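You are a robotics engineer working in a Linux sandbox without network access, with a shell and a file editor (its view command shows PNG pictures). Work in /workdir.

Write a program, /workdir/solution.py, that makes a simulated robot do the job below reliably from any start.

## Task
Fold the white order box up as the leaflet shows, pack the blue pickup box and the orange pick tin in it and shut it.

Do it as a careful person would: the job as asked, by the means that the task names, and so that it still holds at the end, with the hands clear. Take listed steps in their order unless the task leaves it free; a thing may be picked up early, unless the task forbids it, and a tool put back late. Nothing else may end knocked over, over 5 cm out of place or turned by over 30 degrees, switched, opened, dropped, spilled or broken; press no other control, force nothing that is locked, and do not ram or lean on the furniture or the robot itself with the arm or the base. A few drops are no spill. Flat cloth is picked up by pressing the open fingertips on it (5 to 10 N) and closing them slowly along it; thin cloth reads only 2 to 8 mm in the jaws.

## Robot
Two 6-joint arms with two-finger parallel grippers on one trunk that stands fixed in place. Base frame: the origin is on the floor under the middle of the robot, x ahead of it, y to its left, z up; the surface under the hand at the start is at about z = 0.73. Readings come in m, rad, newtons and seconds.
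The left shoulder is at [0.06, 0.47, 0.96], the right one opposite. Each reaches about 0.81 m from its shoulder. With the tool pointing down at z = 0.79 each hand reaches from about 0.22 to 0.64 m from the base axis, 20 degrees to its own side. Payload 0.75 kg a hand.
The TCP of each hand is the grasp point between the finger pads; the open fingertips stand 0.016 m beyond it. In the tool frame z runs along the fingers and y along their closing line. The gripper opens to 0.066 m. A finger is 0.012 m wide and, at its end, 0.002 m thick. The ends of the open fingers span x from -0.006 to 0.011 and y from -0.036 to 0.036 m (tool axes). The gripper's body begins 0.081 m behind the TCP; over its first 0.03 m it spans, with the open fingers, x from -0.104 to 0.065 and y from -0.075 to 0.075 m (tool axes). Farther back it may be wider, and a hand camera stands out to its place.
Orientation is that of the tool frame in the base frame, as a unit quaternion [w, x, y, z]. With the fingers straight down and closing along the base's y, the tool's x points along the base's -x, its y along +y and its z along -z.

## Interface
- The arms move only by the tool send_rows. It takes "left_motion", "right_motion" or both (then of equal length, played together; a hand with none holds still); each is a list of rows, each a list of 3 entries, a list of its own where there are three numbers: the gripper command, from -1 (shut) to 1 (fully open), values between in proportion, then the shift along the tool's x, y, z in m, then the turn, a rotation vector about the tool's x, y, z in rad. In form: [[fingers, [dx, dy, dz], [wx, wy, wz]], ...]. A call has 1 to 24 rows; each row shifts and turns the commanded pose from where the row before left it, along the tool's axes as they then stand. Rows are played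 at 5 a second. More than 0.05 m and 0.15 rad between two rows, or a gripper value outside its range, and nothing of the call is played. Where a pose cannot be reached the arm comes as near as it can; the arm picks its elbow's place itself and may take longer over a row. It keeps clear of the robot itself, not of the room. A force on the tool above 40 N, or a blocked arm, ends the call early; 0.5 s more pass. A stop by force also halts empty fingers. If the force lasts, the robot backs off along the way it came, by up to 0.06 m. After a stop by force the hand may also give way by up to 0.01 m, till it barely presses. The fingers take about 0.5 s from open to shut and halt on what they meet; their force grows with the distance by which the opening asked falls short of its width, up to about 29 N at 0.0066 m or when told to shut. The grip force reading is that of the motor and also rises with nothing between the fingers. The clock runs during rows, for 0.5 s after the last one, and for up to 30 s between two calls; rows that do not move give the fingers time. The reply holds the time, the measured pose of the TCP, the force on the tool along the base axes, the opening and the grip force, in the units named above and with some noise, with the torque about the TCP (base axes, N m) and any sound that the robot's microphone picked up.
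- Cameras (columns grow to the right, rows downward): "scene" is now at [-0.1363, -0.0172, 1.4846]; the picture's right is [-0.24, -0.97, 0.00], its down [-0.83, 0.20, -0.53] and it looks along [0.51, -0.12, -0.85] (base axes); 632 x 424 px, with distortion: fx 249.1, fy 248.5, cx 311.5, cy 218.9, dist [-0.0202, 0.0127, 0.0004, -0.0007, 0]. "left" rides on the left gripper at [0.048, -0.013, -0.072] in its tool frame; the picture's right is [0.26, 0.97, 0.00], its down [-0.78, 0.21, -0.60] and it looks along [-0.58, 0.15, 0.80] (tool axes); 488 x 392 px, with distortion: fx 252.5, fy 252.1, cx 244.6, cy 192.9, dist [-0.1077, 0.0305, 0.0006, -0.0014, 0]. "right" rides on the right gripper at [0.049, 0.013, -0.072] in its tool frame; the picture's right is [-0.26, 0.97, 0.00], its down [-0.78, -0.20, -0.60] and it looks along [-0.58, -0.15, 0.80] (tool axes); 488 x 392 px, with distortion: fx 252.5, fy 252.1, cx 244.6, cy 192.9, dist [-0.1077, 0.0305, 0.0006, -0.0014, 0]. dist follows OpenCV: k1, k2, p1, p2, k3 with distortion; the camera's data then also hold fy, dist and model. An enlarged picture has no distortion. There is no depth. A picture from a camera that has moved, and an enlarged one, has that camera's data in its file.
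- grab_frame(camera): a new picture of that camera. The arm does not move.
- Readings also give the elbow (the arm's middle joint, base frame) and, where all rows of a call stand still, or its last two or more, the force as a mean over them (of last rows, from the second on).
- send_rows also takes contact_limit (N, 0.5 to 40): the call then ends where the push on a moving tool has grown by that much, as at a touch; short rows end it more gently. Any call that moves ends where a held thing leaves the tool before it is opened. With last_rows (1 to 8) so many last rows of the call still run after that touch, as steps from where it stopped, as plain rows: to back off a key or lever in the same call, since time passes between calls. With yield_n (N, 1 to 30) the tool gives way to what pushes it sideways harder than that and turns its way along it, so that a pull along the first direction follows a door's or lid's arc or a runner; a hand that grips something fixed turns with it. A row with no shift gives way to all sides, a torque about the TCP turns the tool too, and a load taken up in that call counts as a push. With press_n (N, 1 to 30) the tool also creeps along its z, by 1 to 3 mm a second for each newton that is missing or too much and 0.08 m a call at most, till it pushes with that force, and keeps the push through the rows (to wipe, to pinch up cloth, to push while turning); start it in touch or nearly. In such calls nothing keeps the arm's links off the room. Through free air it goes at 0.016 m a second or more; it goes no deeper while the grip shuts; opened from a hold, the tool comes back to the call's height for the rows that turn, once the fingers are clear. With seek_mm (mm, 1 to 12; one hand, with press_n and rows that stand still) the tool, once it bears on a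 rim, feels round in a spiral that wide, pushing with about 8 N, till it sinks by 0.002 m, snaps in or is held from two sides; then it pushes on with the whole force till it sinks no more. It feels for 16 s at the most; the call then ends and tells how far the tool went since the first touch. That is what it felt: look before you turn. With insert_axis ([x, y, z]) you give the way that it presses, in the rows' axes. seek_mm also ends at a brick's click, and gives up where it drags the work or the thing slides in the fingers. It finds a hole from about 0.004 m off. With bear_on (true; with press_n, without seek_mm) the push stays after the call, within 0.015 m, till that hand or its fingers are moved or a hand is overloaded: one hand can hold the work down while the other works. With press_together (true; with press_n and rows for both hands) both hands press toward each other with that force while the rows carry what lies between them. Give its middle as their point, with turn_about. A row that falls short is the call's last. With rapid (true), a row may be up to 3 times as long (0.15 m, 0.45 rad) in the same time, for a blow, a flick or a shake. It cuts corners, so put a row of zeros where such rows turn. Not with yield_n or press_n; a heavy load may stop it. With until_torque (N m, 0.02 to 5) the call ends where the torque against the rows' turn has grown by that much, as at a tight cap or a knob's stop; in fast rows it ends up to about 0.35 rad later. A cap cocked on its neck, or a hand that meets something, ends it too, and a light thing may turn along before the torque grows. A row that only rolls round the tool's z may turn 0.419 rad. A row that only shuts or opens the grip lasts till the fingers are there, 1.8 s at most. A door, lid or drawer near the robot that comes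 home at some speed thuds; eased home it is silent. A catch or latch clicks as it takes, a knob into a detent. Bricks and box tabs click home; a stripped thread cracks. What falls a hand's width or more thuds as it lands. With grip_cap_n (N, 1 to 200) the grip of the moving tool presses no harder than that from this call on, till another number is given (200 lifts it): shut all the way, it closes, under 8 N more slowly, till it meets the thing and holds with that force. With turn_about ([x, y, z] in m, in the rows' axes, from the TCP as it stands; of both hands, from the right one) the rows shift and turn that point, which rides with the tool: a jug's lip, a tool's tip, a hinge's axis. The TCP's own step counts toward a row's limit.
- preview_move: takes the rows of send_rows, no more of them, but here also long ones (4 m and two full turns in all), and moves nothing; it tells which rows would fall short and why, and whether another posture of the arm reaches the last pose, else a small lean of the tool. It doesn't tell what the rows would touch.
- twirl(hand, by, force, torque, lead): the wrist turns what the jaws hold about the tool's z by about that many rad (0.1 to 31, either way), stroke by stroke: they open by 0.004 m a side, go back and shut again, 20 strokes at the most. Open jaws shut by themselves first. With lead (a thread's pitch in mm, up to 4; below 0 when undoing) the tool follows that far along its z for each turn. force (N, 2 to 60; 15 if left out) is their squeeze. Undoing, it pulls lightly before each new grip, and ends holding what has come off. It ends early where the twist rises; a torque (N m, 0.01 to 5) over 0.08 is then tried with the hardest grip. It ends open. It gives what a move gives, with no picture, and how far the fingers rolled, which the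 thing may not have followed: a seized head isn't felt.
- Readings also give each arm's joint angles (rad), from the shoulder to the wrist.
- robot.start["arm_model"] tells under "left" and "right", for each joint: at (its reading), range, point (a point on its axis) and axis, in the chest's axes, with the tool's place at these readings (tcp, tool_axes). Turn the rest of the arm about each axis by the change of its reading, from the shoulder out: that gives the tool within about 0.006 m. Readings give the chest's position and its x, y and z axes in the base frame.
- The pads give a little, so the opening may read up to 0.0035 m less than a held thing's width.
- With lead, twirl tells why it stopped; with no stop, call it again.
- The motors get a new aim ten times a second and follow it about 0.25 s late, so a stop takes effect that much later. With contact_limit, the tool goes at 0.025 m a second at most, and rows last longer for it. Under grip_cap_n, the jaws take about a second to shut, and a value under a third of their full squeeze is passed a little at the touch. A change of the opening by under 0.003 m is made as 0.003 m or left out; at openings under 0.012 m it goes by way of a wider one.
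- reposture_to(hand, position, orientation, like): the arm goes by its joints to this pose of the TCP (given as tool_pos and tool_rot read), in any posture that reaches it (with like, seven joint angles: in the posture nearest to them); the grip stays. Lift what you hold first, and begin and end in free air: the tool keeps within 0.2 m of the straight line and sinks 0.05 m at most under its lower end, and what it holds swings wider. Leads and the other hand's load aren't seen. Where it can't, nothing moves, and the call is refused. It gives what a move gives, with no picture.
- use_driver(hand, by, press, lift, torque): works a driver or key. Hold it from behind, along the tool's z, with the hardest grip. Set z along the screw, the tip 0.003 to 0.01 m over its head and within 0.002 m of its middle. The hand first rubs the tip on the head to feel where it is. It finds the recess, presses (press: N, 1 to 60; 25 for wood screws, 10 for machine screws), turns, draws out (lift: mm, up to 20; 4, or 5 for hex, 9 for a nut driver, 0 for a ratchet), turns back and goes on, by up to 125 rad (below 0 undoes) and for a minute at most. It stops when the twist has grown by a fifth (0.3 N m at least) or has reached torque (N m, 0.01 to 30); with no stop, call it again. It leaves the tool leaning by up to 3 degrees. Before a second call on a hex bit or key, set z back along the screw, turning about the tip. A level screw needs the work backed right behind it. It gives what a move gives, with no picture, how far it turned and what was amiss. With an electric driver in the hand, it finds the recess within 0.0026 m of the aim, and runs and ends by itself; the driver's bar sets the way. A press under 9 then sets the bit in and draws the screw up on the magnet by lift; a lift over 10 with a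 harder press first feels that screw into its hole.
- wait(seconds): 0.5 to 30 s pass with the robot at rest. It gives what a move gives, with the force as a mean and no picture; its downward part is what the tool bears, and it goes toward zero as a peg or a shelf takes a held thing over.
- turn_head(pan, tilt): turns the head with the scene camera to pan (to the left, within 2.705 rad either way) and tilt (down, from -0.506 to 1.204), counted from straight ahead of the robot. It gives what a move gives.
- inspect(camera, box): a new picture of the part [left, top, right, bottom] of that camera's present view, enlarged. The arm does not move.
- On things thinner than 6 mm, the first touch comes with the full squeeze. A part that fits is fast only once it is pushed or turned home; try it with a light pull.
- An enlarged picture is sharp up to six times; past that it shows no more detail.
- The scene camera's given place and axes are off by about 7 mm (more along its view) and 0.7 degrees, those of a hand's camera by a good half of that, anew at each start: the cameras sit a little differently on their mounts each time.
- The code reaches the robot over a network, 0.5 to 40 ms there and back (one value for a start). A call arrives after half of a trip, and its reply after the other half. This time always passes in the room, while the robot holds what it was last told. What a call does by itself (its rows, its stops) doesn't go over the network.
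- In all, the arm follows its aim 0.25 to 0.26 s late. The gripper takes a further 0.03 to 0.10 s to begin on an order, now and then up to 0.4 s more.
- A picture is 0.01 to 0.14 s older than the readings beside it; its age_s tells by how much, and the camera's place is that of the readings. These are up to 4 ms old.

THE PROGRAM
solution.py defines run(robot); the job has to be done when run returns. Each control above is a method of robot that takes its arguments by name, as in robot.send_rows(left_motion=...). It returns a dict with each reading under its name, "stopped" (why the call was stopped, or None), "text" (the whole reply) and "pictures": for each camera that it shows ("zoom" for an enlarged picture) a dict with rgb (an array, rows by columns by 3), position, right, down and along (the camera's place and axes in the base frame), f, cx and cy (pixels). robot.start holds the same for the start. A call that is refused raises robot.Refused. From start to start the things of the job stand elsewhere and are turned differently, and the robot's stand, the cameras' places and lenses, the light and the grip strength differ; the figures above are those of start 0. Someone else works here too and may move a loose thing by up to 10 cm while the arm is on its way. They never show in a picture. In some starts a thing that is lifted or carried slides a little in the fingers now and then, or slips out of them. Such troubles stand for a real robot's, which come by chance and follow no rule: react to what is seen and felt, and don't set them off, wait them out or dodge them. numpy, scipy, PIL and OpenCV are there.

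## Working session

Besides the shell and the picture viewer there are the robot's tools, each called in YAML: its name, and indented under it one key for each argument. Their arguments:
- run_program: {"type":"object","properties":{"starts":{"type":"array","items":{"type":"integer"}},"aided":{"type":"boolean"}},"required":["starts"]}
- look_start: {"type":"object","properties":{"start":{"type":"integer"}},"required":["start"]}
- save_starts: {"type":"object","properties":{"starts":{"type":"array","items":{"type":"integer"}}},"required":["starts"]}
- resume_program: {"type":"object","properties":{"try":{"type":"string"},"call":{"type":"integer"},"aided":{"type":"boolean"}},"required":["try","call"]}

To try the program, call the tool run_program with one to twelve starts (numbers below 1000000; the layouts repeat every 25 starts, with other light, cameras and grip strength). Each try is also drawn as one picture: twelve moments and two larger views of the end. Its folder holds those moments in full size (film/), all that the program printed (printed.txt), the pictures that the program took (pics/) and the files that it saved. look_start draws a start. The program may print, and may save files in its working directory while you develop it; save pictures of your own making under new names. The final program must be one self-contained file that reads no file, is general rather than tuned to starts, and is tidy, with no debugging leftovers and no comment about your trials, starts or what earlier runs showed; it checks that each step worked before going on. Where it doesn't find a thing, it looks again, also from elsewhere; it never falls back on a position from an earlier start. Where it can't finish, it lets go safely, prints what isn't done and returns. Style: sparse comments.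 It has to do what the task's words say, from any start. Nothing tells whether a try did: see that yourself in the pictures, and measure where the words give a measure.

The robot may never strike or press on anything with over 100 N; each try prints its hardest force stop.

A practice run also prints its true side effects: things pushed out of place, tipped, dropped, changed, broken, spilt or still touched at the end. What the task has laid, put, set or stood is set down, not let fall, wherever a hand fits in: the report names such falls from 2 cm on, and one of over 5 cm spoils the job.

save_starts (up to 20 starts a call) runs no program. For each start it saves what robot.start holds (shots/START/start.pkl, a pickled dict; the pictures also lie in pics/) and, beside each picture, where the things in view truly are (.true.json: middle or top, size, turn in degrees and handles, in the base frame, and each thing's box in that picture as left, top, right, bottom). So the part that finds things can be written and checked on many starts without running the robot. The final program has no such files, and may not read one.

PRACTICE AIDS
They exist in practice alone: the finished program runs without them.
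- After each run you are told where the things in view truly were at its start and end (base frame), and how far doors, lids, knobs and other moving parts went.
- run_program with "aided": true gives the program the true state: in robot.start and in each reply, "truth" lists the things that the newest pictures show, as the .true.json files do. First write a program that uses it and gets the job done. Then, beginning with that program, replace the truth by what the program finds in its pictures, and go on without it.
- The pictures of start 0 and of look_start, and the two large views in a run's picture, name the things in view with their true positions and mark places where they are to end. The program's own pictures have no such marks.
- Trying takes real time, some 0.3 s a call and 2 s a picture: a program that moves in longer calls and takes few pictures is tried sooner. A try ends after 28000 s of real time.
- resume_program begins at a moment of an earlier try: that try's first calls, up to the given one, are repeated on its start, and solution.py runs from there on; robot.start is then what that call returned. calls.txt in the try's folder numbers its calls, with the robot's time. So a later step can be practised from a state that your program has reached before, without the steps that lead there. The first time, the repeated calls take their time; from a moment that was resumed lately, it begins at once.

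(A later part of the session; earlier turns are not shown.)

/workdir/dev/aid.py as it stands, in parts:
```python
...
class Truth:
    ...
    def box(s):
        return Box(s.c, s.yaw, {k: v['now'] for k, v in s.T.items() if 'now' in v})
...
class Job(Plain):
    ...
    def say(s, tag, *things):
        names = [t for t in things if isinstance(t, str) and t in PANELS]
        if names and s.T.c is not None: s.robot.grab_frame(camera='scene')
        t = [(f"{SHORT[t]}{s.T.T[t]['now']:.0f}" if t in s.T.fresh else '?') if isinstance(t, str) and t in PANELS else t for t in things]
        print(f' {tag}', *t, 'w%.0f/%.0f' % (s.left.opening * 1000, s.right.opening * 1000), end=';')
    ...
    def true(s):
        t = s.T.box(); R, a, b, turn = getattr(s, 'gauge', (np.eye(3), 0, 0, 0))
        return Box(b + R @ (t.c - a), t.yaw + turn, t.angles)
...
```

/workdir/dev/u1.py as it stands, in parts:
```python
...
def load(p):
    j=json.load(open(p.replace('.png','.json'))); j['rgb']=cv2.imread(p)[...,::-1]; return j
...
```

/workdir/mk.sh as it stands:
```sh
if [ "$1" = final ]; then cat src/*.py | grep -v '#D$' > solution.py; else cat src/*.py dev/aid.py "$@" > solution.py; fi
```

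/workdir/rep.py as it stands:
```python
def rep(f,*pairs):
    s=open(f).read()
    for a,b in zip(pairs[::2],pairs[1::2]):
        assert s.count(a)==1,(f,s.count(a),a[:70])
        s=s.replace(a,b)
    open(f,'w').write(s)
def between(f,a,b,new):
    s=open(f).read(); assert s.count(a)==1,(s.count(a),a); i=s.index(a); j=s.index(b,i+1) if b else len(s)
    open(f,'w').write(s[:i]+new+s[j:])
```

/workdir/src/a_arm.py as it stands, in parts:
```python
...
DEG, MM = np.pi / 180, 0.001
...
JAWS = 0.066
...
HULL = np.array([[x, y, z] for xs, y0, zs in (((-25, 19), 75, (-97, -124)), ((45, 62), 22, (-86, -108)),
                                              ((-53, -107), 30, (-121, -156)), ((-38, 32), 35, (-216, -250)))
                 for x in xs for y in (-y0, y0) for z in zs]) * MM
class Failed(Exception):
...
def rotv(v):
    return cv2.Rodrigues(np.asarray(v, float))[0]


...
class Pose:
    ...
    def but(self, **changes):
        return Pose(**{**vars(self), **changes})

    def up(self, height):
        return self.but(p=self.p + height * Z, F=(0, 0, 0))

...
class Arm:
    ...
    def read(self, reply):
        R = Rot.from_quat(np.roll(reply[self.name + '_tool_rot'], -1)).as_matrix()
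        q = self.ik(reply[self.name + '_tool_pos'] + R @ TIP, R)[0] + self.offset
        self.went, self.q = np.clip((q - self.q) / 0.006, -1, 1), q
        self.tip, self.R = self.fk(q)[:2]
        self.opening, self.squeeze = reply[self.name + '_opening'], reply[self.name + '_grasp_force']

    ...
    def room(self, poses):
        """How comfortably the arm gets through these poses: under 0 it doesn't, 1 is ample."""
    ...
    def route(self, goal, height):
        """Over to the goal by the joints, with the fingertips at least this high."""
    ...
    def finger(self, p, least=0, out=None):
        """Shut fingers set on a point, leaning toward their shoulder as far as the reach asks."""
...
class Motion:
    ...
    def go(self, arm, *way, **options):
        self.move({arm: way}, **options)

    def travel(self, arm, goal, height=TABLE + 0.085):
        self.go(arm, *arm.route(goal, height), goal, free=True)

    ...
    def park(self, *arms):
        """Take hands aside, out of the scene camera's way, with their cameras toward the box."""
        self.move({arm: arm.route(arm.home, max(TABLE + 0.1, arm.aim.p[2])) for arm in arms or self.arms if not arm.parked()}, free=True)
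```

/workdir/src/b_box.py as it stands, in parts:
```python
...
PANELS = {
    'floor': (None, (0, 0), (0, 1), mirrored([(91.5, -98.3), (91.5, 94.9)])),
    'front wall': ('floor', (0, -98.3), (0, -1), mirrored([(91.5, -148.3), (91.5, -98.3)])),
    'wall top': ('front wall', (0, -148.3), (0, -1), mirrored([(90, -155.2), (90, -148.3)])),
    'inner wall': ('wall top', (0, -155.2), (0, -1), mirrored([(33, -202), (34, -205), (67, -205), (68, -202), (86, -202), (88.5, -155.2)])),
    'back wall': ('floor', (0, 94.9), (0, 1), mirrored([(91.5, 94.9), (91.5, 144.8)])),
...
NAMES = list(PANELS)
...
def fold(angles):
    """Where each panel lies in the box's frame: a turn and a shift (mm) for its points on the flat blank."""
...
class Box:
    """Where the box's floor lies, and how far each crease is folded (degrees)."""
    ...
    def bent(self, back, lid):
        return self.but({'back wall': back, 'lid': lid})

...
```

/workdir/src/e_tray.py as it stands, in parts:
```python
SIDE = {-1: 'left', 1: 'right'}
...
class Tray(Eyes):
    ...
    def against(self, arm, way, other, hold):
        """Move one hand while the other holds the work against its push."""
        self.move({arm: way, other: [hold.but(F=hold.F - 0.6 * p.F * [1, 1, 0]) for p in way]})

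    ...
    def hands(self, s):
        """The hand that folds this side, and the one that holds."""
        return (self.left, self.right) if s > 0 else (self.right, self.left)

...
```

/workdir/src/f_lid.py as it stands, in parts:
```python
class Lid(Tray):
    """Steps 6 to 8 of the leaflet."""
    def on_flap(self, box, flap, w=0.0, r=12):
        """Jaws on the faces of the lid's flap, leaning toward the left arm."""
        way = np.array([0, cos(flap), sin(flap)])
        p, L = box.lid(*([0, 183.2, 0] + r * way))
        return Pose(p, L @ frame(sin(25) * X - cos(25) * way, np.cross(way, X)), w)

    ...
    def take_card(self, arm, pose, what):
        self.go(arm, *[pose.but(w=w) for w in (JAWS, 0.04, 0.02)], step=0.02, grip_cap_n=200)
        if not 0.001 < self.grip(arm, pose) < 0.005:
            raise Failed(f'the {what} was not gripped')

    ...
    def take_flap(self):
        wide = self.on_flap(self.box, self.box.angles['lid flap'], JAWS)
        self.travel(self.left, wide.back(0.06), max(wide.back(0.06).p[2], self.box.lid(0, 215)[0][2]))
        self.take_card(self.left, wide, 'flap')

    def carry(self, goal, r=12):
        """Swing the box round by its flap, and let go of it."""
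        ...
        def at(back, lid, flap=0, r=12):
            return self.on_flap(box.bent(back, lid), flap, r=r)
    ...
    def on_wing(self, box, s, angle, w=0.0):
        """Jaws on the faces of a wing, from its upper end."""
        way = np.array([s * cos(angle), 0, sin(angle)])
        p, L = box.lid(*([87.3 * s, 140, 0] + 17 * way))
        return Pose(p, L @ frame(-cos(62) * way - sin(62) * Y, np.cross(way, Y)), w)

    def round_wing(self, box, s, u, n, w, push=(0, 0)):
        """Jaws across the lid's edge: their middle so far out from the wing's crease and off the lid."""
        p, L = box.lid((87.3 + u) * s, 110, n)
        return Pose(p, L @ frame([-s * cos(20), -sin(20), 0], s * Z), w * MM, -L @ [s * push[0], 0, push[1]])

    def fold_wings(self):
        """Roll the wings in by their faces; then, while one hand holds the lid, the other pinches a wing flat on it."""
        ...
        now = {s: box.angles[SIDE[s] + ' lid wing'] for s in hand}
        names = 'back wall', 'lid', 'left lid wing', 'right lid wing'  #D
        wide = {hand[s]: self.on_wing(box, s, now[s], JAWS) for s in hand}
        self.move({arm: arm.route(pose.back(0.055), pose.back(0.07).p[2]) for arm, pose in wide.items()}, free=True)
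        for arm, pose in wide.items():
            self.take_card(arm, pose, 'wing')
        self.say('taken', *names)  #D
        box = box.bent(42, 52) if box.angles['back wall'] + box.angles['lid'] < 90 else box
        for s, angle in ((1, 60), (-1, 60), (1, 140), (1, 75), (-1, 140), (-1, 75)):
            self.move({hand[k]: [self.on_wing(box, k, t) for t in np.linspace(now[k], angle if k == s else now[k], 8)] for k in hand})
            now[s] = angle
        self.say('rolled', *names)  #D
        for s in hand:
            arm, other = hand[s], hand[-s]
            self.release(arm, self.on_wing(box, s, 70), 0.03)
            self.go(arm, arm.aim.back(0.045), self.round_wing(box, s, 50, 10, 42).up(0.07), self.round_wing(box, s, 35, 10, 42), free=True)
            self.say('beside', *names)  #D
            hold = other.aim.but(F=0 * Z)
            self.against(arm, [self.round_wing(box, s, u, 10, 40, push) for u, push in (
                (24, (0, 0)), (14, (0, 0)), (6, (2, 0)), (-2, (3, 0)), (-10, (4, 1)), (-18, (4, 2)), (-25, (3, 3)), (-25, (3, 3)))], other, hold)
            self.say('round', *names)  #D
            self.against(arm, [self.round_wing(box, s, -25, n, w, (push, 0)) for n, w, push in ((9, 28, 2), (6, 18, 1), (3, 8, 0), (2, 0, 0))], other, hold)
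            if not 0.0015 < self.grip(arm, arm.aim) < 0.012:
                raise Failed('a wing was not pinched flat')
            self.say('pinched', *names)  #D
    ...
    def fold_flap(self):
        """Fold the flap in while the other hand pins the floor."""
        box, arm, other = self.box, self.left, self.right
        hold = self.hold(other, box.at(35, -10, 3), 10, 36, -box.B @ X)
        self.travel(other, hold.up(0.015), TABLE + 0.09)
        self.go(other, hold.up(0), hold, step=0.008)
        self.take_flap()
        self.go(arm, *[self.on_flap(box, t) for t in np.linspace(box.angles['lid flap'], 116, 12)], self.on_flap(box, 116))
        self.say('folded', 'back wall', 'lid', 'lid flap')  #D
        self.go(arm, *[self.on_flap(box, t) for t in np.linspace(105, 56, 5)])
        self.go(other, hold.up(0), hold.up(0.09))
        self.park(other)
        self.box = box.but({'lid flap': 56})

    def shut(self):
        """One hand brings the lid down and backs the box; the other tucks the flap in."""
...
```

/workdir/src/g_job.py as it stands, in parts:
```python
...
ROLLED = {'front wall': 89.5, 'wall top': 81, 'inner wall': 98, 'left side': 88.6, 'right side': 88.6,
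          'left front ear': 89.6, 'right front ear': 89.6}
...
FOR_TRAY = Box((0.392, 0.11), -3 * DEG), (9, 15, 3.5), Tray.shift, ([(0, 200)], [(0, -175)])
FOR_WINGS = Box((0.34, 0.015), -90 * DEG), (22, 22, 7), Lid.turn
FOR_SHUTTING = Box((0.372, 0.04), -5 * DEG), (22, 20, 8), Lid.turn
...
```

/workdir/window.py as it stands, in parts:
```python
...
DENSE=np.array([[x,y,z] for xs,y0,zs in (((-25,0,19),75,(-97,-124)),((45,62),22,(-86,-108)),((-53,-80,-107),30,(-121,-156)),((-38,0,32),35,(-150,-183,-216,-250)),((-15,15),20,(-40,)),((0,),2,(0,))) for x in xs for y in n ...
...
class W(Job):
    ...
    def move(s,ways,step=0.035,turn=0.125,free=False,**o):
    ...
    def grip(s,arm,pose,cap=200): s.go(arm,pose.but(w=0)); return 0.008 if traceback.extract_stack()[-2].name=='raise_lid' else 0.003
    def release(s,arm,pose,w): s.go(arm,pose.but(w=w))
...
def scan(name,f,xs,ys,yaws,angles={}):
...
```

```bash
cd /workdir && cat > v/p.py <<'EOF'
from rep import *
rep('src/f_lid.py',
"""        wide = self.on_flap(self.box, self.box.angles['lid flap'], JAWS)
        self.travel(self.left, wide.back(0.06), max(wide.back(0.06).p[2], self.box.lid(0, 215)[0][2]))
        self.take_card(self.left, wide, 'flap')
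""",
"""        \"\"\"Grip the flap; where the lid leans far back, that bends the flap toward the hand.\"\"\"
        back, lid, flap = (self.box.angles[name] for name in ('back wall', 'lid', 'lid flap'))
        self.box = self.box.but({'lid flap': max(flap, 102 - back - lid)})
        wide = self.on_flap(self.box, self.box.angles['lid flap'], JAWS)
        self.travel(self.left, wide.back(0.05), max(wide.back(0.05).p[2], self.box.lid(0, 228)[0][2]))
        self.take_card(self.left, wide, 'flap')
""",
"for s, angle in ((1, 60), (-1, 60), (1, 140), (1, 75), (-1, 140), (-1, 75)):","for s, angle in ((1, 55), (-1, 55), (1, 140), (1, 62), (-1, 140), (-1, 70)):",
"""            self.go(arm, arm.aim.back(0.045), self.round_wing(box, s, 50, 10, 42).up(0.07), self.round_wing(box, s, 35, 10, 42), free=True)
""",
"""            above = arm.aim.back(0.045)
            self.go(arm, above, above.but(R=self.on_wing(box, s, 10).R), self.round_wing(box, s, 50, 10, 42).up(0.07), self.round_wing(box, s, 35, 10, 42), free=True)
""",
"box.at(35, -10, 3), 10, 36, -box.B @ X)","box.at(48, -10, 3), 10, 14, -box.B @ X)")
rep('src/g_job.py',"FOR_WINGS = Box((0.34, 0.015), -90 * DEG), (22, 22, 7), Lid.turn","FOR_WINGS = Box((0.33, 0.008), -89 * DEG), (16, 18, 6), Lid.turn")
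EOF
PYTHONPATH=. python v/p.py; cat > v/w1.py <<'EOF'
exec(open('window.py').read())
for b,l in ((36,44),(46,56)):
    S={'back wall':b,'lid':l}
    scan(f'wings {b} {l}',lambda w:(w.fold_wings(),w.park()),(.315,.33,.345),(-0.01,0.025),(-95,-83),S)
    scan(f'flap {b} {l}',lambda w:(w.fold_flap(),w.carry(FOR_SHUTTING[0]),w.park()),(.315,.33,.345),(-0.01,0.025),(-95,-83),S)
EOF
python v/w1.py; cat src/*.py | sed -n '1078,1112p' | cut -c1-140 | nl -v1078
```

```text
wings 36 44 (0.315, 0.33, 0.345)
 -95 -0.01  1.6g  :1083 0.9Lr :1077-0.3Lr :1077
 -95 0.03  1.3Rr :1083 0.6Rr :1083-0.2Rr :1083
 -83 -0.01  1.6g  :1083 0.9Rr :1077-0.4Rr :1077
 -83 0.03  0.5Rr :1077-0.6Rr :1077-1.6Rr :1077
flap 36 44 (0.315, 0.33, 0.345)
 -95 -0.01 -4.8Lr :1110-5.8Lr :1110-6.9Lr :1110
 -95 0.03 -2.6Lr :1110-3.7Lr :1110-4.9Lr :1110
 -83 -0.01 -0.9g  :1112-1.9Lr :1110-3.0Lr :1110
 -83 0.03 -0.9g  :1112-0.9g  :1112-1.0Lr :1110
wings 46 56 (0.315, 0.33, 0.345)
 -95 -0.01  1.6g  :1083 1.6g  :1083 1.6g  :1083
 -95 0.03  1.6g  :1083 1.6g  :1083 1.6g  :1083
 -83 -0.01  1.6g  :1083 1.6g  :1083 1.6g  :1083
 -83 0.03  1.6g  :1083 1.6g  :1083 1.6g  :1083
flap 46 56 (0.315, 0.33, 0.345)
 -95 -0.01 -2.2Lj5:1015-2.2Lj5:1015-2.2Lj5:1015
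 -95 0.03 -2.2Lj5:1015-2.2Lj5:1015-2.2Lj5:1015
 -83 -0.01 -2.3Lp :1110-2.2Lj5:1015-2.2Lj5:1015
 -83 0.03 -2.3Lp :1110-2.2Lj5:1015-2.2Lj5:1015
  1078	        for arm, pose in wide.items():
  1079	            self.take_card(arm, pose, 'wing')
  1080	        self.say('taken', *names)  #D
  1081	        box = box.bent(42, 52) if box.angles['back wall'] + box.angles['lid'] < 90 else box
  1082	        for s, angle in ((1, 55), (-1, 55), (1, 140), (1, 62), (-1, 140), (-1, 70)):
  1083	            self.move({hand[k]: [self.on_wing(box, k, t) for t in np.linspace(now[k], angle if k == s else now[k], 8)] for k in hand})
  1084	            now[s] = angle
  1085	        self.say('rolled', *names)  #D
  1086	        for s in hand:
  1087	            arm, other = hand[s], hand[-s]
  1088	            self.release(arm, self.on_wing(box, s, 70), 0.03)
  1089	            above = arm.aim.back(0.045)
  1090	            self.go(arm, above, above.but(R=self.on_wing(box, s, 10).R), self.round_wing(box, s, 50, 10, 42).up(0.07), self.round_wing(box, 
  1091	            self.say('beside', *names)  #D
  1092	            hold = other.aim.but(F=0 * Z)
  1093	            self.against(arm, [self.round_wing(box, s, u, 10, 40, push) for u, push in (
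  1094	                (24, (0, 0)), (14, (0, 0)), (6, (2, 0)), (-2, (3, 0)), (-10, (4, 1)), (-18, (4, 2)), (-25, (3, 3)), (-25, (3, 3)))], other, 
  1095	            self.say('round', *names)  #D
  1096	            self.against(arm, [self.round_wing(box, s, -25, n, w, (push, 0)) for n, w, push in ((9, 28, 2), (6, 18, 1), (3, 8, 0), (2, 0, 0)
  1097	            if not 0.0015 < self.grip(arm, arm.aim) < 0.012:
  1098	                raise Failed('a wing was not pinched flat')
  1099	            self.say('pinched', *names)  #D
  1100	        for s, arm in hand.items():
  1101	            self.go(arm, *[self.round_wing(box, s, *at) for at in ((-25, 8, 20), (-23, 13, 34), (-12, 14, 38), (4, 13, 42), (40, 12, 45))])
       
  1102	    def fold_flap(self):
  1103	        """Fold the flap in while the other hand pins the floor."""
  1104	        box, arm, other = self.box, self.left, self.right
  1105	        hold = self.hold(other, box.at(48, -10, 3), 10, 14, -box.B @ X)
  1106	        self.travel(other, hold.up(0.015), TABLE + 0.09)
  1107	        self.go(other, hold.up(0), hold, step=0.008)
  1108	        self.take_flap()
  1109	        self.go(arm, *[self.on_flap(box, t) for t in np.linspace(box.angles['lid flap'], 116, 12)], self.on_flap(box, 116))
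  1110	        self.say('folded', 'back wall', 'lid', 'lid flap')  #D
  1111	        self.go(arm, *[self.on_flap(box, t) for t in np.linspace(105, 56, 5)])
```

```bash
cd /workdir && cat > v/p.py <<'EOF'
from rep import *
rep('src/f_lid.py',
"""where the lid leans far back, that bends the flap toward the hand.""","""the hand's pitch is kept where the wrist is at ease, and the flap gives way to it.""",
"max(flap, 102 - back - lid)}","np.clip(back + lid + flap, 104, 140) - back - lid}",
"""        self.go(arm, *[self.on_flap(box, t) for t in np.linspace(box.angles['lid flap'], 116, 12)], self.on_flap(box, 116))
        self.say('folded', 'back wall', 'lid', 'lid flap')  #D
        self.go(arm, *[self.on_flap(box, t) for t in np.linspace(105, 56, 5)])
""",
"""        box = box.bent(41, 50)
        self.go(arm, *[self.on_flap(box, t) for t in np.linspace(self.box.angles['lid flap'] + 10, 116, 11)], self.on_flap(box, 116))
        self.say('folded', 'back wall', 'lid', 'lid flap')  #D
        self.go(arm, *[self.on_flap(box, t) for t in np.linspace(105, 52, 5)])
""",
"self.box = box.but({'lid flap': 56})","self.box = box.but({'lid flap': 52})")
EOF
PYTHONPATH=. python v/p.py; python v/w1.py; cat src/*.py | awk 'NR>=1105 && NR<=1118 {print NR, substr($0,1,120)}'
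```

```text
wings 36 44 (0.315, 0.33, 0.345)
 -95 -0.01  1.6g  :1083 0.9Lr :1077-0.3Lr :1077
 -95 0.03  1.3Rr :1083 0.6Rr :1083-0.2Rr :1083
 -83 -0.01  1.6g  :1083 0.9Rr :1077-0.4Rr :1077
 -83 0.03  0.5Rr :1077-0.6Rr :1077-1.6Rr :1077
flap 36 44 (0.315, 0.33, 0.345)
 -95 -0.01 -1.0g  :1111-1.0g  :1111-1.0g  :1111
 -95 0.03 -1.0g  :1111-0.8g  :289 -0.7g  :1111
 -83 -0.01 -0.7g  :1111-0.7g  :1111-0.7g  :1111
 -83 0.03 -0.7g  :1111-0.7g  :1111-0.7g  :1111
wings 46 56 (0.315, 0.33, 0.345)
 -95 -0.01  1.6g  :1083 1.6g  :1083 1.6g  :1083
 -95 0.03  1.6g  :1083 1.6g  :1083 1.6g  :1083
 -83 -0.01  1.6g  :1083 1.6g  :1083 1.6g  :1083
 -83 0.03  1.6g  :1083 1.6g  :1083 1.6g  :1083
flap 46 56 (0.315, 0.33, 0.345)
 -95 -0.01 -0.7g  :289 -0.7g  :289 -0.7g  :289 
 -95 0.03 -0.7g  :289 -0.8g  :289 -0.7g  :289 
 -83 -0.01 -0.7g  :1113-0.7g  :1113-0.7g  :1113
 -83 0.03 -0.7g  :1113-0.7g  :1113-0.7g  :1113
1105         box, arm, other = self.box, self.left, self.right
1106         hold = self.hold(other, box.at(48, -10, 3), 10, 14, -box.B @ X)
1107         self.travel(other, hold.up(0.015), TABLE + 0.09)
1108         self.go(other, hold.up(0), hold, step=0.008)
1109         self.take_flap()
1110         box = box.bent(41, 50)
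1111         self.go(arm, *[self.on_flap(box, t) for t in np.linspace(self.box.angles['lid flap'] + 10, 116, 11)], self.on_fl
1112         self.say('folded', 'back wall', 'lid', 'lid flap')  #D
1113         self.go(arm, *[self.on_flap(box, t) for t in np.linspace(105, 52, 5)])
1114         self.go(other, hold.up(0), hold.up(0.09))
1115         self.park(other)
1116         self.box = box.but({'lid flap': 52})
1117 
1118     def shut(self):
```

```bash
cd /workdir && cat >> window.py <<'EOF'
def finger_cloud(w):
    P=[]
    for s in (1,-1):
        for d in (0,8,16,26,36,46,55,70,85,97):
            hx=min(5+0.344*d,23); y0=w/2/MM+0.087*min(d,30); y1=w/2/MM+min(2+0.445*d,27)
            P+=[(x,s*y,-d) for x in (-hx,0,hx) for y in (y0,y1)]
    return np.array(P)/1000
def cloud(p): return p.p+np.vstack([DENSE,finger_cloud(p.w)])@p.R.T
def box_gap(box,P,names=None):
    R,t=fold(box.angles); Q=(P-box.c)@box.B/MM; out={}
    for i,n in enumerate(NAMES):
        if names and n not in names: continue
        L=(Q-t[i])@R[i]; o=np.float32(PANELS[n][3]); near=np.abs(L[:,2])<40
        out[n]=min([np.hypot(max(-cv2.pointPolygonTest(o,(float(a),float(b)),True),0),c) for a,b,c in L[near]]+[40])-1.5
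    return out
UP={**ROLLED,'left back ear':88,'right back ear':88}
EOF
cat > v/w2.py <<'EOF'
exec(open('window.py').read())
box=Box((0.33,0.008),-89*DEG,{**UP,'back wall':41,'lid':50,'left lid wing':98,'right lid wing':98})
w=W(box); L=np.vstack([cloud(w.on_flap(box,t)) for t in np.linspace(20,116,10)])
from scipy.spatial import cKDTree
T=cKDTree(L); out=[]
for u,v,lean,az,roll in itertools.product((10,30,48),(-45,-10,30),(0,12,22,32),(-40,0,40),(-90,-60,-30,0,30,60,90,180)):
    o=rotv(Z*az*DEG)@-box.B@X; p=w.right.finger(box.at(u,v,3),lean,o); p=p.but(R=p.R@rotv(Z*roll*DEG))
    r=w.right.room([p]); g=T.query(cloud(p))[0].min()
    if r>0.3 and g>0.02:
        b=box_gap(box,cloud(p)); b.pop('floor'); out.append((round(g*1000),round(min(b.values())),round(r,1),u,v,lean,az,roll))
for o in sorted([o for o in out if o[1]>=8],reverse=True)[:15]: print(o)
print({k:round(v) for k,v in box_gap(box,cloud(w.on_flap(box,116))).items() if v<30})
EOF
python v/w2.py
```

```text
{'front wall': 24, 'wall top': 19, 'inner wall': 19, 'lid': 6, 'lid flap': 8, 'left side': 27, 'left front ear': 23, 'left lid wing': 11}
```

```bash
cd /workdir && sed -i 's/if r>0.3 and g>0.02:/if r>0.1 and g>0.012:/; s/if o\[1\]>=8/if o[1]>=4/' v/w2.py && python v/w2.py; cat > v/w3.py <<'EOF'
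exec(open('window.py').read())
box=Box((0.33,0.008),-89*DEG,{**UP,'back wall':41,'lid':50,'left lid wing':98,'right lid wing':98})
w=W(box)
for t in (20,60,90,116):
    p=w.on_flap(box,t); H=(p.p+HULL@p.R.T-box.c)@box.B/MM; print(t,[H[i:i+8].mean(0).round() for i in (0,8,16,24)], H.max(0).round(), H.min(0).round())
p=w.right.finger(box.at(48,-10,3),14,-box.B@X); H=(p.p+HULL@p.R.T-box.c)@box.B/MM; print([H[i:i+8].mean(0).round() for i in (0,8,16,24)], w.right.room([p]))
EOF
python v/w3.py
```

```text
{'front wall': 24, 'wall top': 19, 'inner wall': 19, 'lid': 6, 'lid flap': 8, 'left side': 27, 'left front ear': 23, 'left lid wing': 11}
20 [array([-44.,  89., 323.]), array([-89., 102., 290.]), array([ 14.,  68., 377.]), array([-96.,  49., 427.])] [ 46. 167. 468.] [-135.    6.  269.]
60 [array([-44.,  30., 272.]), array([-89.,  62., 255.]), array([ 14., -20., 301.]), array([-96., -67., 326.])] [ 46.  85. 372.] [-135. -110.  196.]
90 [array([-44.,  16., 215.]), array([-89.,  52., 216.]), array([ 14., -42., 214.]), array([-96., -95., 214.])] [ 46.  66. 291.] [-135. -126.  140.]
116 [array([-44.,  28., 166.]), array([-89.,  61., 182.]), array([ 14., -23., 140.]), array([-96., -71., 116.])] [ 46.  83. 243.] [-135. -113.   71.]
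[array([ 72., -10., 112.]), array([123., -10.,  85.]), array([  4., -10., 158.]), array([101., -10., 231.])] 0.9731602996346161
```

```bash
cd /workdir && cat > v/p.py <<'EOF'
from rep import *
between('src/f_lid.py',"    def fold_wings(self):","    def shut(self):",'''    def wrap(self, box, s):
        """While the other hand holds the lid, slide the jaws over its edge and pinch the wing flat on it."""
        arm, other = self.hands(-s)
        self.go(arm, self.round_wing(box, s, 50, 10, 42).up(0.07), self.round_wing(box, s, 35, 10, 42), free=True)
        hold = other.aim.but(F=0 * Z)
        self.against(arm, [self.round_wing(box, s, u, 10, 40, push) for u, push in (
            (24, (0, 0)), (14, (0, 0)), (6, (2, 0)), (-2, (3, 0)), (-10, (4, 1)), (-18, (4, 2)), (-25, (3, 3)), (-25, (3, 3)))], other, hold)
        self.say('round', 'back wall', 'lid', SIDE[s] + ' lid wing')  #D
        self.against(arm, [self.round_wing(box, s, -25, n, w, (push, 0)) for n, w, push in ((9, 28, 2), (6, 18, 1), (3, 8, 0), (2, 0, 0))], other, hold)
        if not 0.0015 < self.grip(arm, arm.aim) < 0.012:
            raise Failed('a wing was not pinched flat')
        self.say('pinched', SIDE[s] + ' lid wing')  #D

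    def unwrap(self, box, s):
        self.go(self.hands(-s)[0], *[self.round_wing(box, s, *at) for at in ((-25, 8, 20), (-23, 13, 34), (-12, 14, 38), (4, 13, 42), (40, 12, 45))])

    def fold_wings(self):
        """Roll the wings in by their faces, then pinch them flat one after the other."""
        box, hand = self.box, {-1: self.left, 1: self.right}
        now = {s: box.angles[SIDE[s] + ' lid wing'] for s in hand}
        names = 'back wall', 'lid', 'left lid wing', 'right lid wing'  #D
        wide = {hand[s]: self.on_wing(box, s, now[s], JAWS) for s in hand}
        self.move({arm: arm.route(pose.back(0.055), pose.back(0.07).p[2]) for arm, pose in wide.items()}, free=True)
        for arm, pose in wide.items():
            self.take_card(arm, pose, 'wing')
        self.say('taken', *names)  #D
        box = box.bent(42, 52) if box.angles['back wall'] + box.angles['lid'] < 90 else box
        for s, angle in ((1, 55), (-1, 55), (1, 140), (1, 62), (-1, 140), (-1, 70)):
            self.move({hand[k]: [self.on_wing(box, k, t) for t in np.linspace(now[k], angle if k == s else now[k], 8)] for k in hand})
            now[s] = angle
        self.say('rolled', *names)  #D
        for s, arm in hand.items():
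            self.release(arm, self.on_wing(box, s, 70), 0.03)
            above = arm.aim.back(0.045)
            self.go(arm, above, above.but(R=self.on_wing(box, s, 10).R))
            self.wrap(box, s)
        for s in hand:
            self.unwrap(box, s)

    def fold_flap(self):
        """Fold the flap in while the other hand holds the lid by a wing."""
        arm, other = self.left, self.right
        self.take_flap()
        self.travel(other, self.round_wing(self.box, 1, 50, 10, 42).up(0.07))
        self.wrap(self.box, 1)
        start, box = self.box.angles['lid flap'], self.box.bent(41, 50)
        for way in (np.linspace(start, start + 20, 4), np.r_[np.linspace(start + 28, 116, 9), 116], np.linspace(105, 52, 5)):
            self.move({arm: [self.on_flap(box, t) for t in way], other: [self.round_wing(box, 1, -25, 2, 0)]})
            self.say('folded', 'back wall', 'lid', 'lid flap')  #D
        self.unwrap(box, 1)
        self.park(other)
        self.box = box.but({'lid flap': 52})

''')
EOF
PYTHONPATH=. python v/p.py; python v/w1.py; sh mk.sh;  python mock.py 10 | cut -c1-200 | grep -E "UNR|TOO|Err|FAIL|line|Not done|start"; rm -f log.pkl state.pkl
```

```text
wings 36 44 (0.315, 0.33, 0.345)
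 -95 -0.01  1.6g  :1099 0.9Lr :1093-0.3Lr :1093
 -95 0.03  1.3Rr :1099 0.6Rr :1099-0.2Rr :1099
 -83 -0.01  1.6g  :1099 0.9Rr :1093-0.4Rr :1093
 -83 0.03  0.5Rr :1093-0.6Rr :1093-1.6Rr :1093
flap 36 44 (0.315, 0.33, 0.345)
 -95 -0.01  1.6Lp :1118 0.8Lr :1076-0.2Lr :1076
 -95 0.03  1.6Lp :1118 2.3Lp :1118 2.0Lr :1076
 -83 -0.01  0.4Lp :1118 1.6Lp :1118 2.4Lp :1118
 -83 0.03  0.4Lp :1118 1.6Lp :1118 2.4Lp :1118
wings 46 56 (0.315, 0.33, 0.345)
 -95 -0.01  1.6g  :1099 1.6g  :1099 1.6g  :1099
 -95 0.03  1.6g  :1099 1.6g  :1099 1.6g  :1099
 -83 -0.01  1.6g  :1099 1.6g  :1099 1.6g  :1099
 -83 0.03  1.6g  :1099 1.6g  :1099 1.6g  :1099
flap 46 56 (0.315, 0.33, 0.345)
 -95 -0.01  1.2Lr :1118 0.3Lr :1118-0.7Lr :1118
 -95 0.03  1.6Lp :1118 2.3Lp :1118 1.5Lr :1118
 -83 -0.01  0.3Lp :1118 1.6Lp :1118 2.2Lr :1118
 -83 0.03  0.3Lp :1118 1.6Lp :1118 2.4Lp :1118
UNR == start 10
UNR HANDS 94 ['make_front:1252', 'roll:945'] 0.03
UNR HANDS 113 ['make_lid:1261', 'raise_lid:1040'] 0.02
UNR HANDS 114 ['make_lid:1261', 'raise_lid:1042'] 0.024
UNR HANDS 136 ['make_wings:1266', 'fold_wings:1099'] 0.027
UNR HANDS 137 ['make_wings:1266', 'fold_wings:1099'] 0.029
UNR HANDS 195 ['close:1282', 'shut:1149'] 0.024
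```

```bash
cd /workdir && cat > v/g1.py <<'EOF'
import json,cv2,numpy as np
tiles=[]
for n in range(20):
    T=json.load(open(f'shots/{n}/pics/000_scene.true.json'))['things']; im=cv2.imread(f'shots/{n}/pics/000_scene.png')
    if n==0: print([ (t['name'],t.get('box') or t.keys()) for t in T if 'white order' not in t['name']])
    bs=np.array([t['box'] if 'box' in t else t['pixels'] for t in T if 'pick' in t['name']])
    if not len(bs): tiles.append(np.zeros((270,300,3),np.uint8)); continue
    c=(bs[:,:2].min(0)+bs[:,2:].max(0))/2
    t=cv2.resize(cv2.getRectSubPix(im,(100,90),tuple(map(float,c))),None,fx=3,fy=3,interpolation=cv2.INTER_CUBIC); cv2.putText(t,str(n),(3,15),0,0.5,(0,0,255)); tiles.append(t)
cv2.imwrite('v/m.png',np.vstack([np.hstack(tiles[i:i+5]) for i in range(0,20,5)]))
EOF
python v/g1.py; python - <<'EOF'
import json
T=json.load(open('/workdir/shots/0/pics/000_scene.true.json'))['things']
for t in T:
    if 'white order' not in t['name']: print(t)
EOF
```

```text
[('blue pickup box', [330, 165, 352, 190]), ('orange pick tin', [312, 175, 325, 190]), ('order board', [302, 164, 359, 202])]
{'name': 'blue pickup box', 'centre': [0.451, -0.264, 0.749], 'size': [0.1, 0.052, 0.021], 'yaw': -178.0, 'tilt': 0, 'foot_top_z': [0.739, 0.76], 'box': [330, 165, 352, 190]}
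{'name': 'orange pick tin', 'centre': [0.452, -0.177, 0.747], 'size': [0.059, 0.041, 0.017], 'yaw': 174.0, 'tilt': 0, 'foot_top_z': [0.739, 0.756], 'box': [312, 175, 325, 190]}
{'name': 'order board', 'centre': [0.452, -0.222, 0.734], 'size': [0.15, 0.19, 0.009], 'yaw': 179.0, 'tilt': 0, 'foot_top_z': [0.73, 0.739], 'box': [302, 164, 359, 202]}
```

View /workdir/v/m.png

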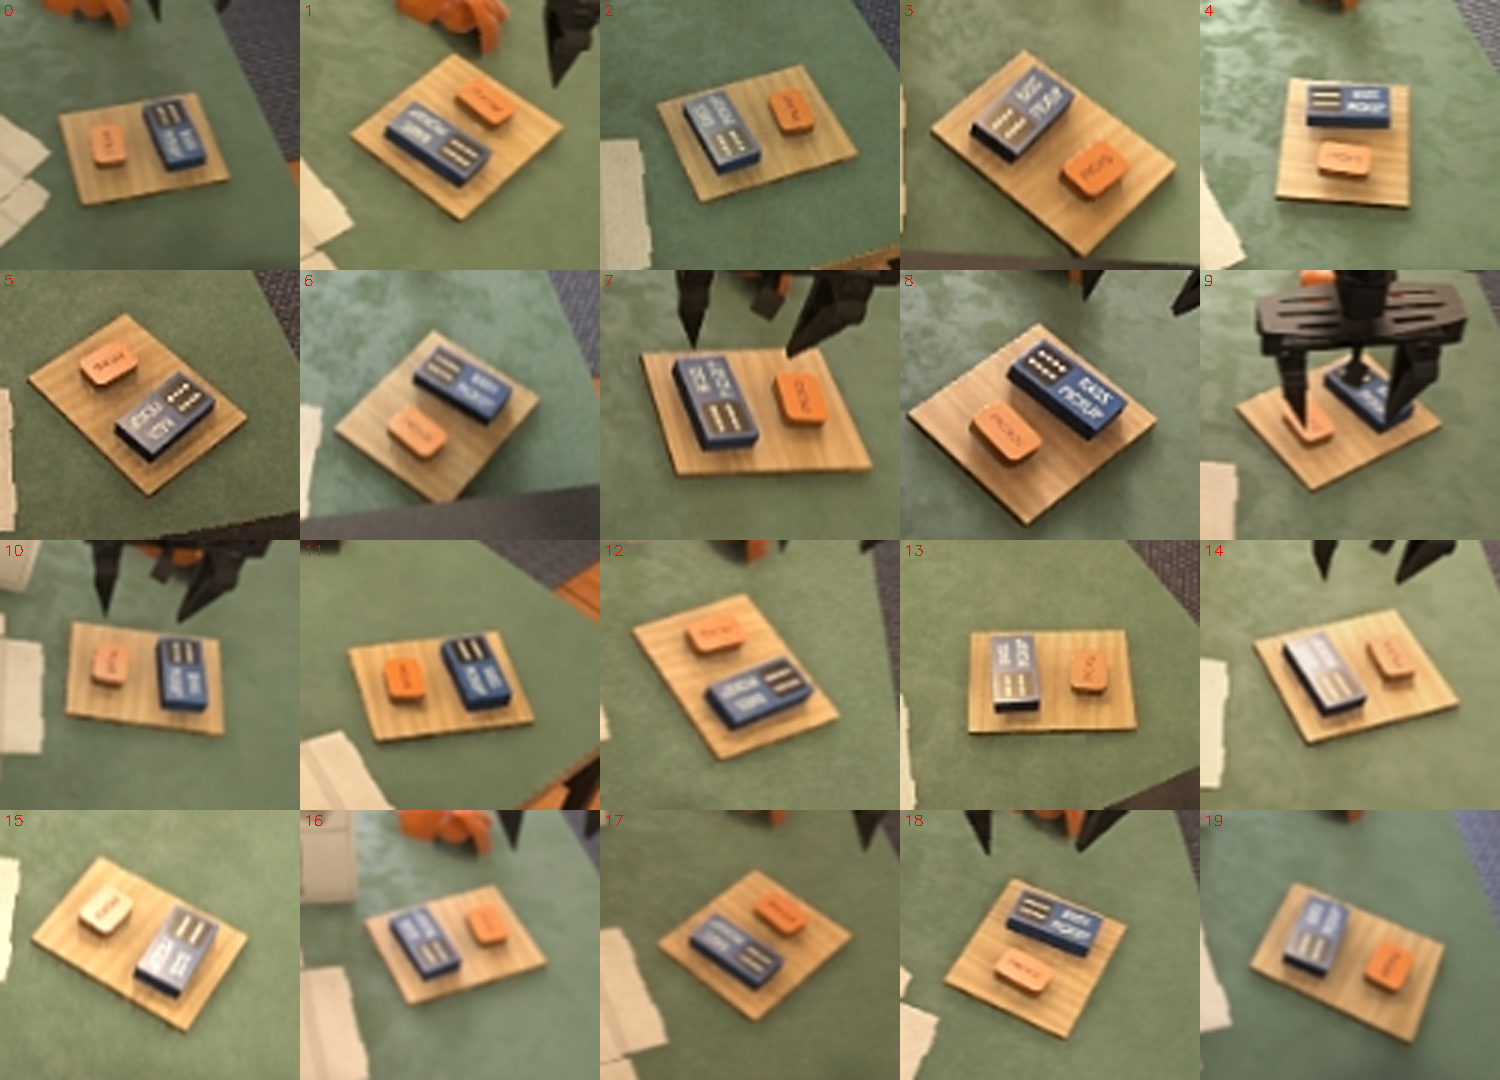

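```bash
cd /workdir && cat > v/g1.py <<'EOF'
import json,cv2,numpy as np
tiles=[]
for n in range(25):
    T=json.load(open(f'shots/{n}/pics/000_right.true.json'))['things']; im=cv2.imread(f'shots/{n}/pics/000_right.png')
    bs=np.array([t['box'] for t in T if 'pick' in t['name']])
    if len(bs)<2: continue
    c=(bs[:,:2].min(0)+bs[:,2:].max(0))/2
    t=cv2.getRectSubPix(im,(250,220),tuple(map(float,c))); cv2.putText(t,str(n),(3,15),0,0.5,(0,0,255)); tiles.append(t)
print(len(tiles)); tiles=(tiles+[0*tiles[0]]*6)[:(len(tiles)+5)//6*6]
cv2.imwrite('v/m.png',np.vstack([np.hstack(tiles[i:i+6]) for i in range(0,len(tiles),6)]))
EOF
python v/g1.py
```

```text
Traceback (most recent call last):
  File "/workdir/v/g1.py", line 5, in <module>
    bs=np.array([t['box'] for t in T if 'pick' in t['name']])
                 ~^^^^^^^
KeyError: 'box'
```

View /workdir/v/m.png

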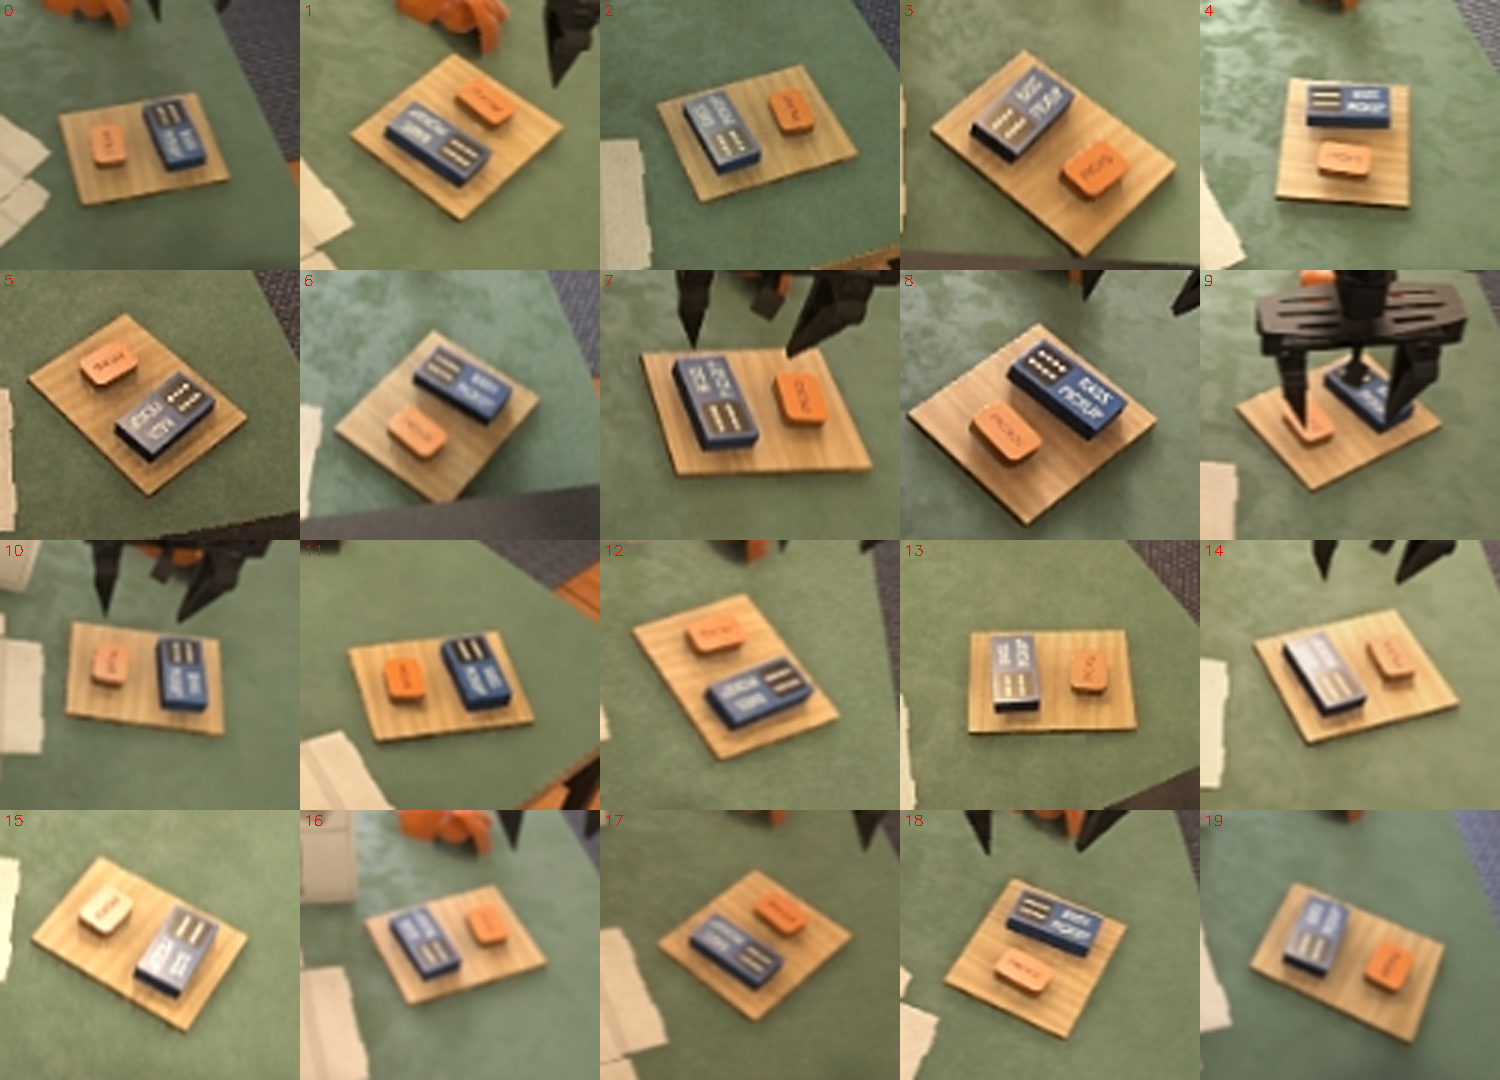

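```bash
cd /workdir && sed -i "s/if 'pick' in t\['name'\]\])/if 'pick' in t['name'] and 'box' in t])/" v/g1.py && python v/g1.py
```

```text
22
```

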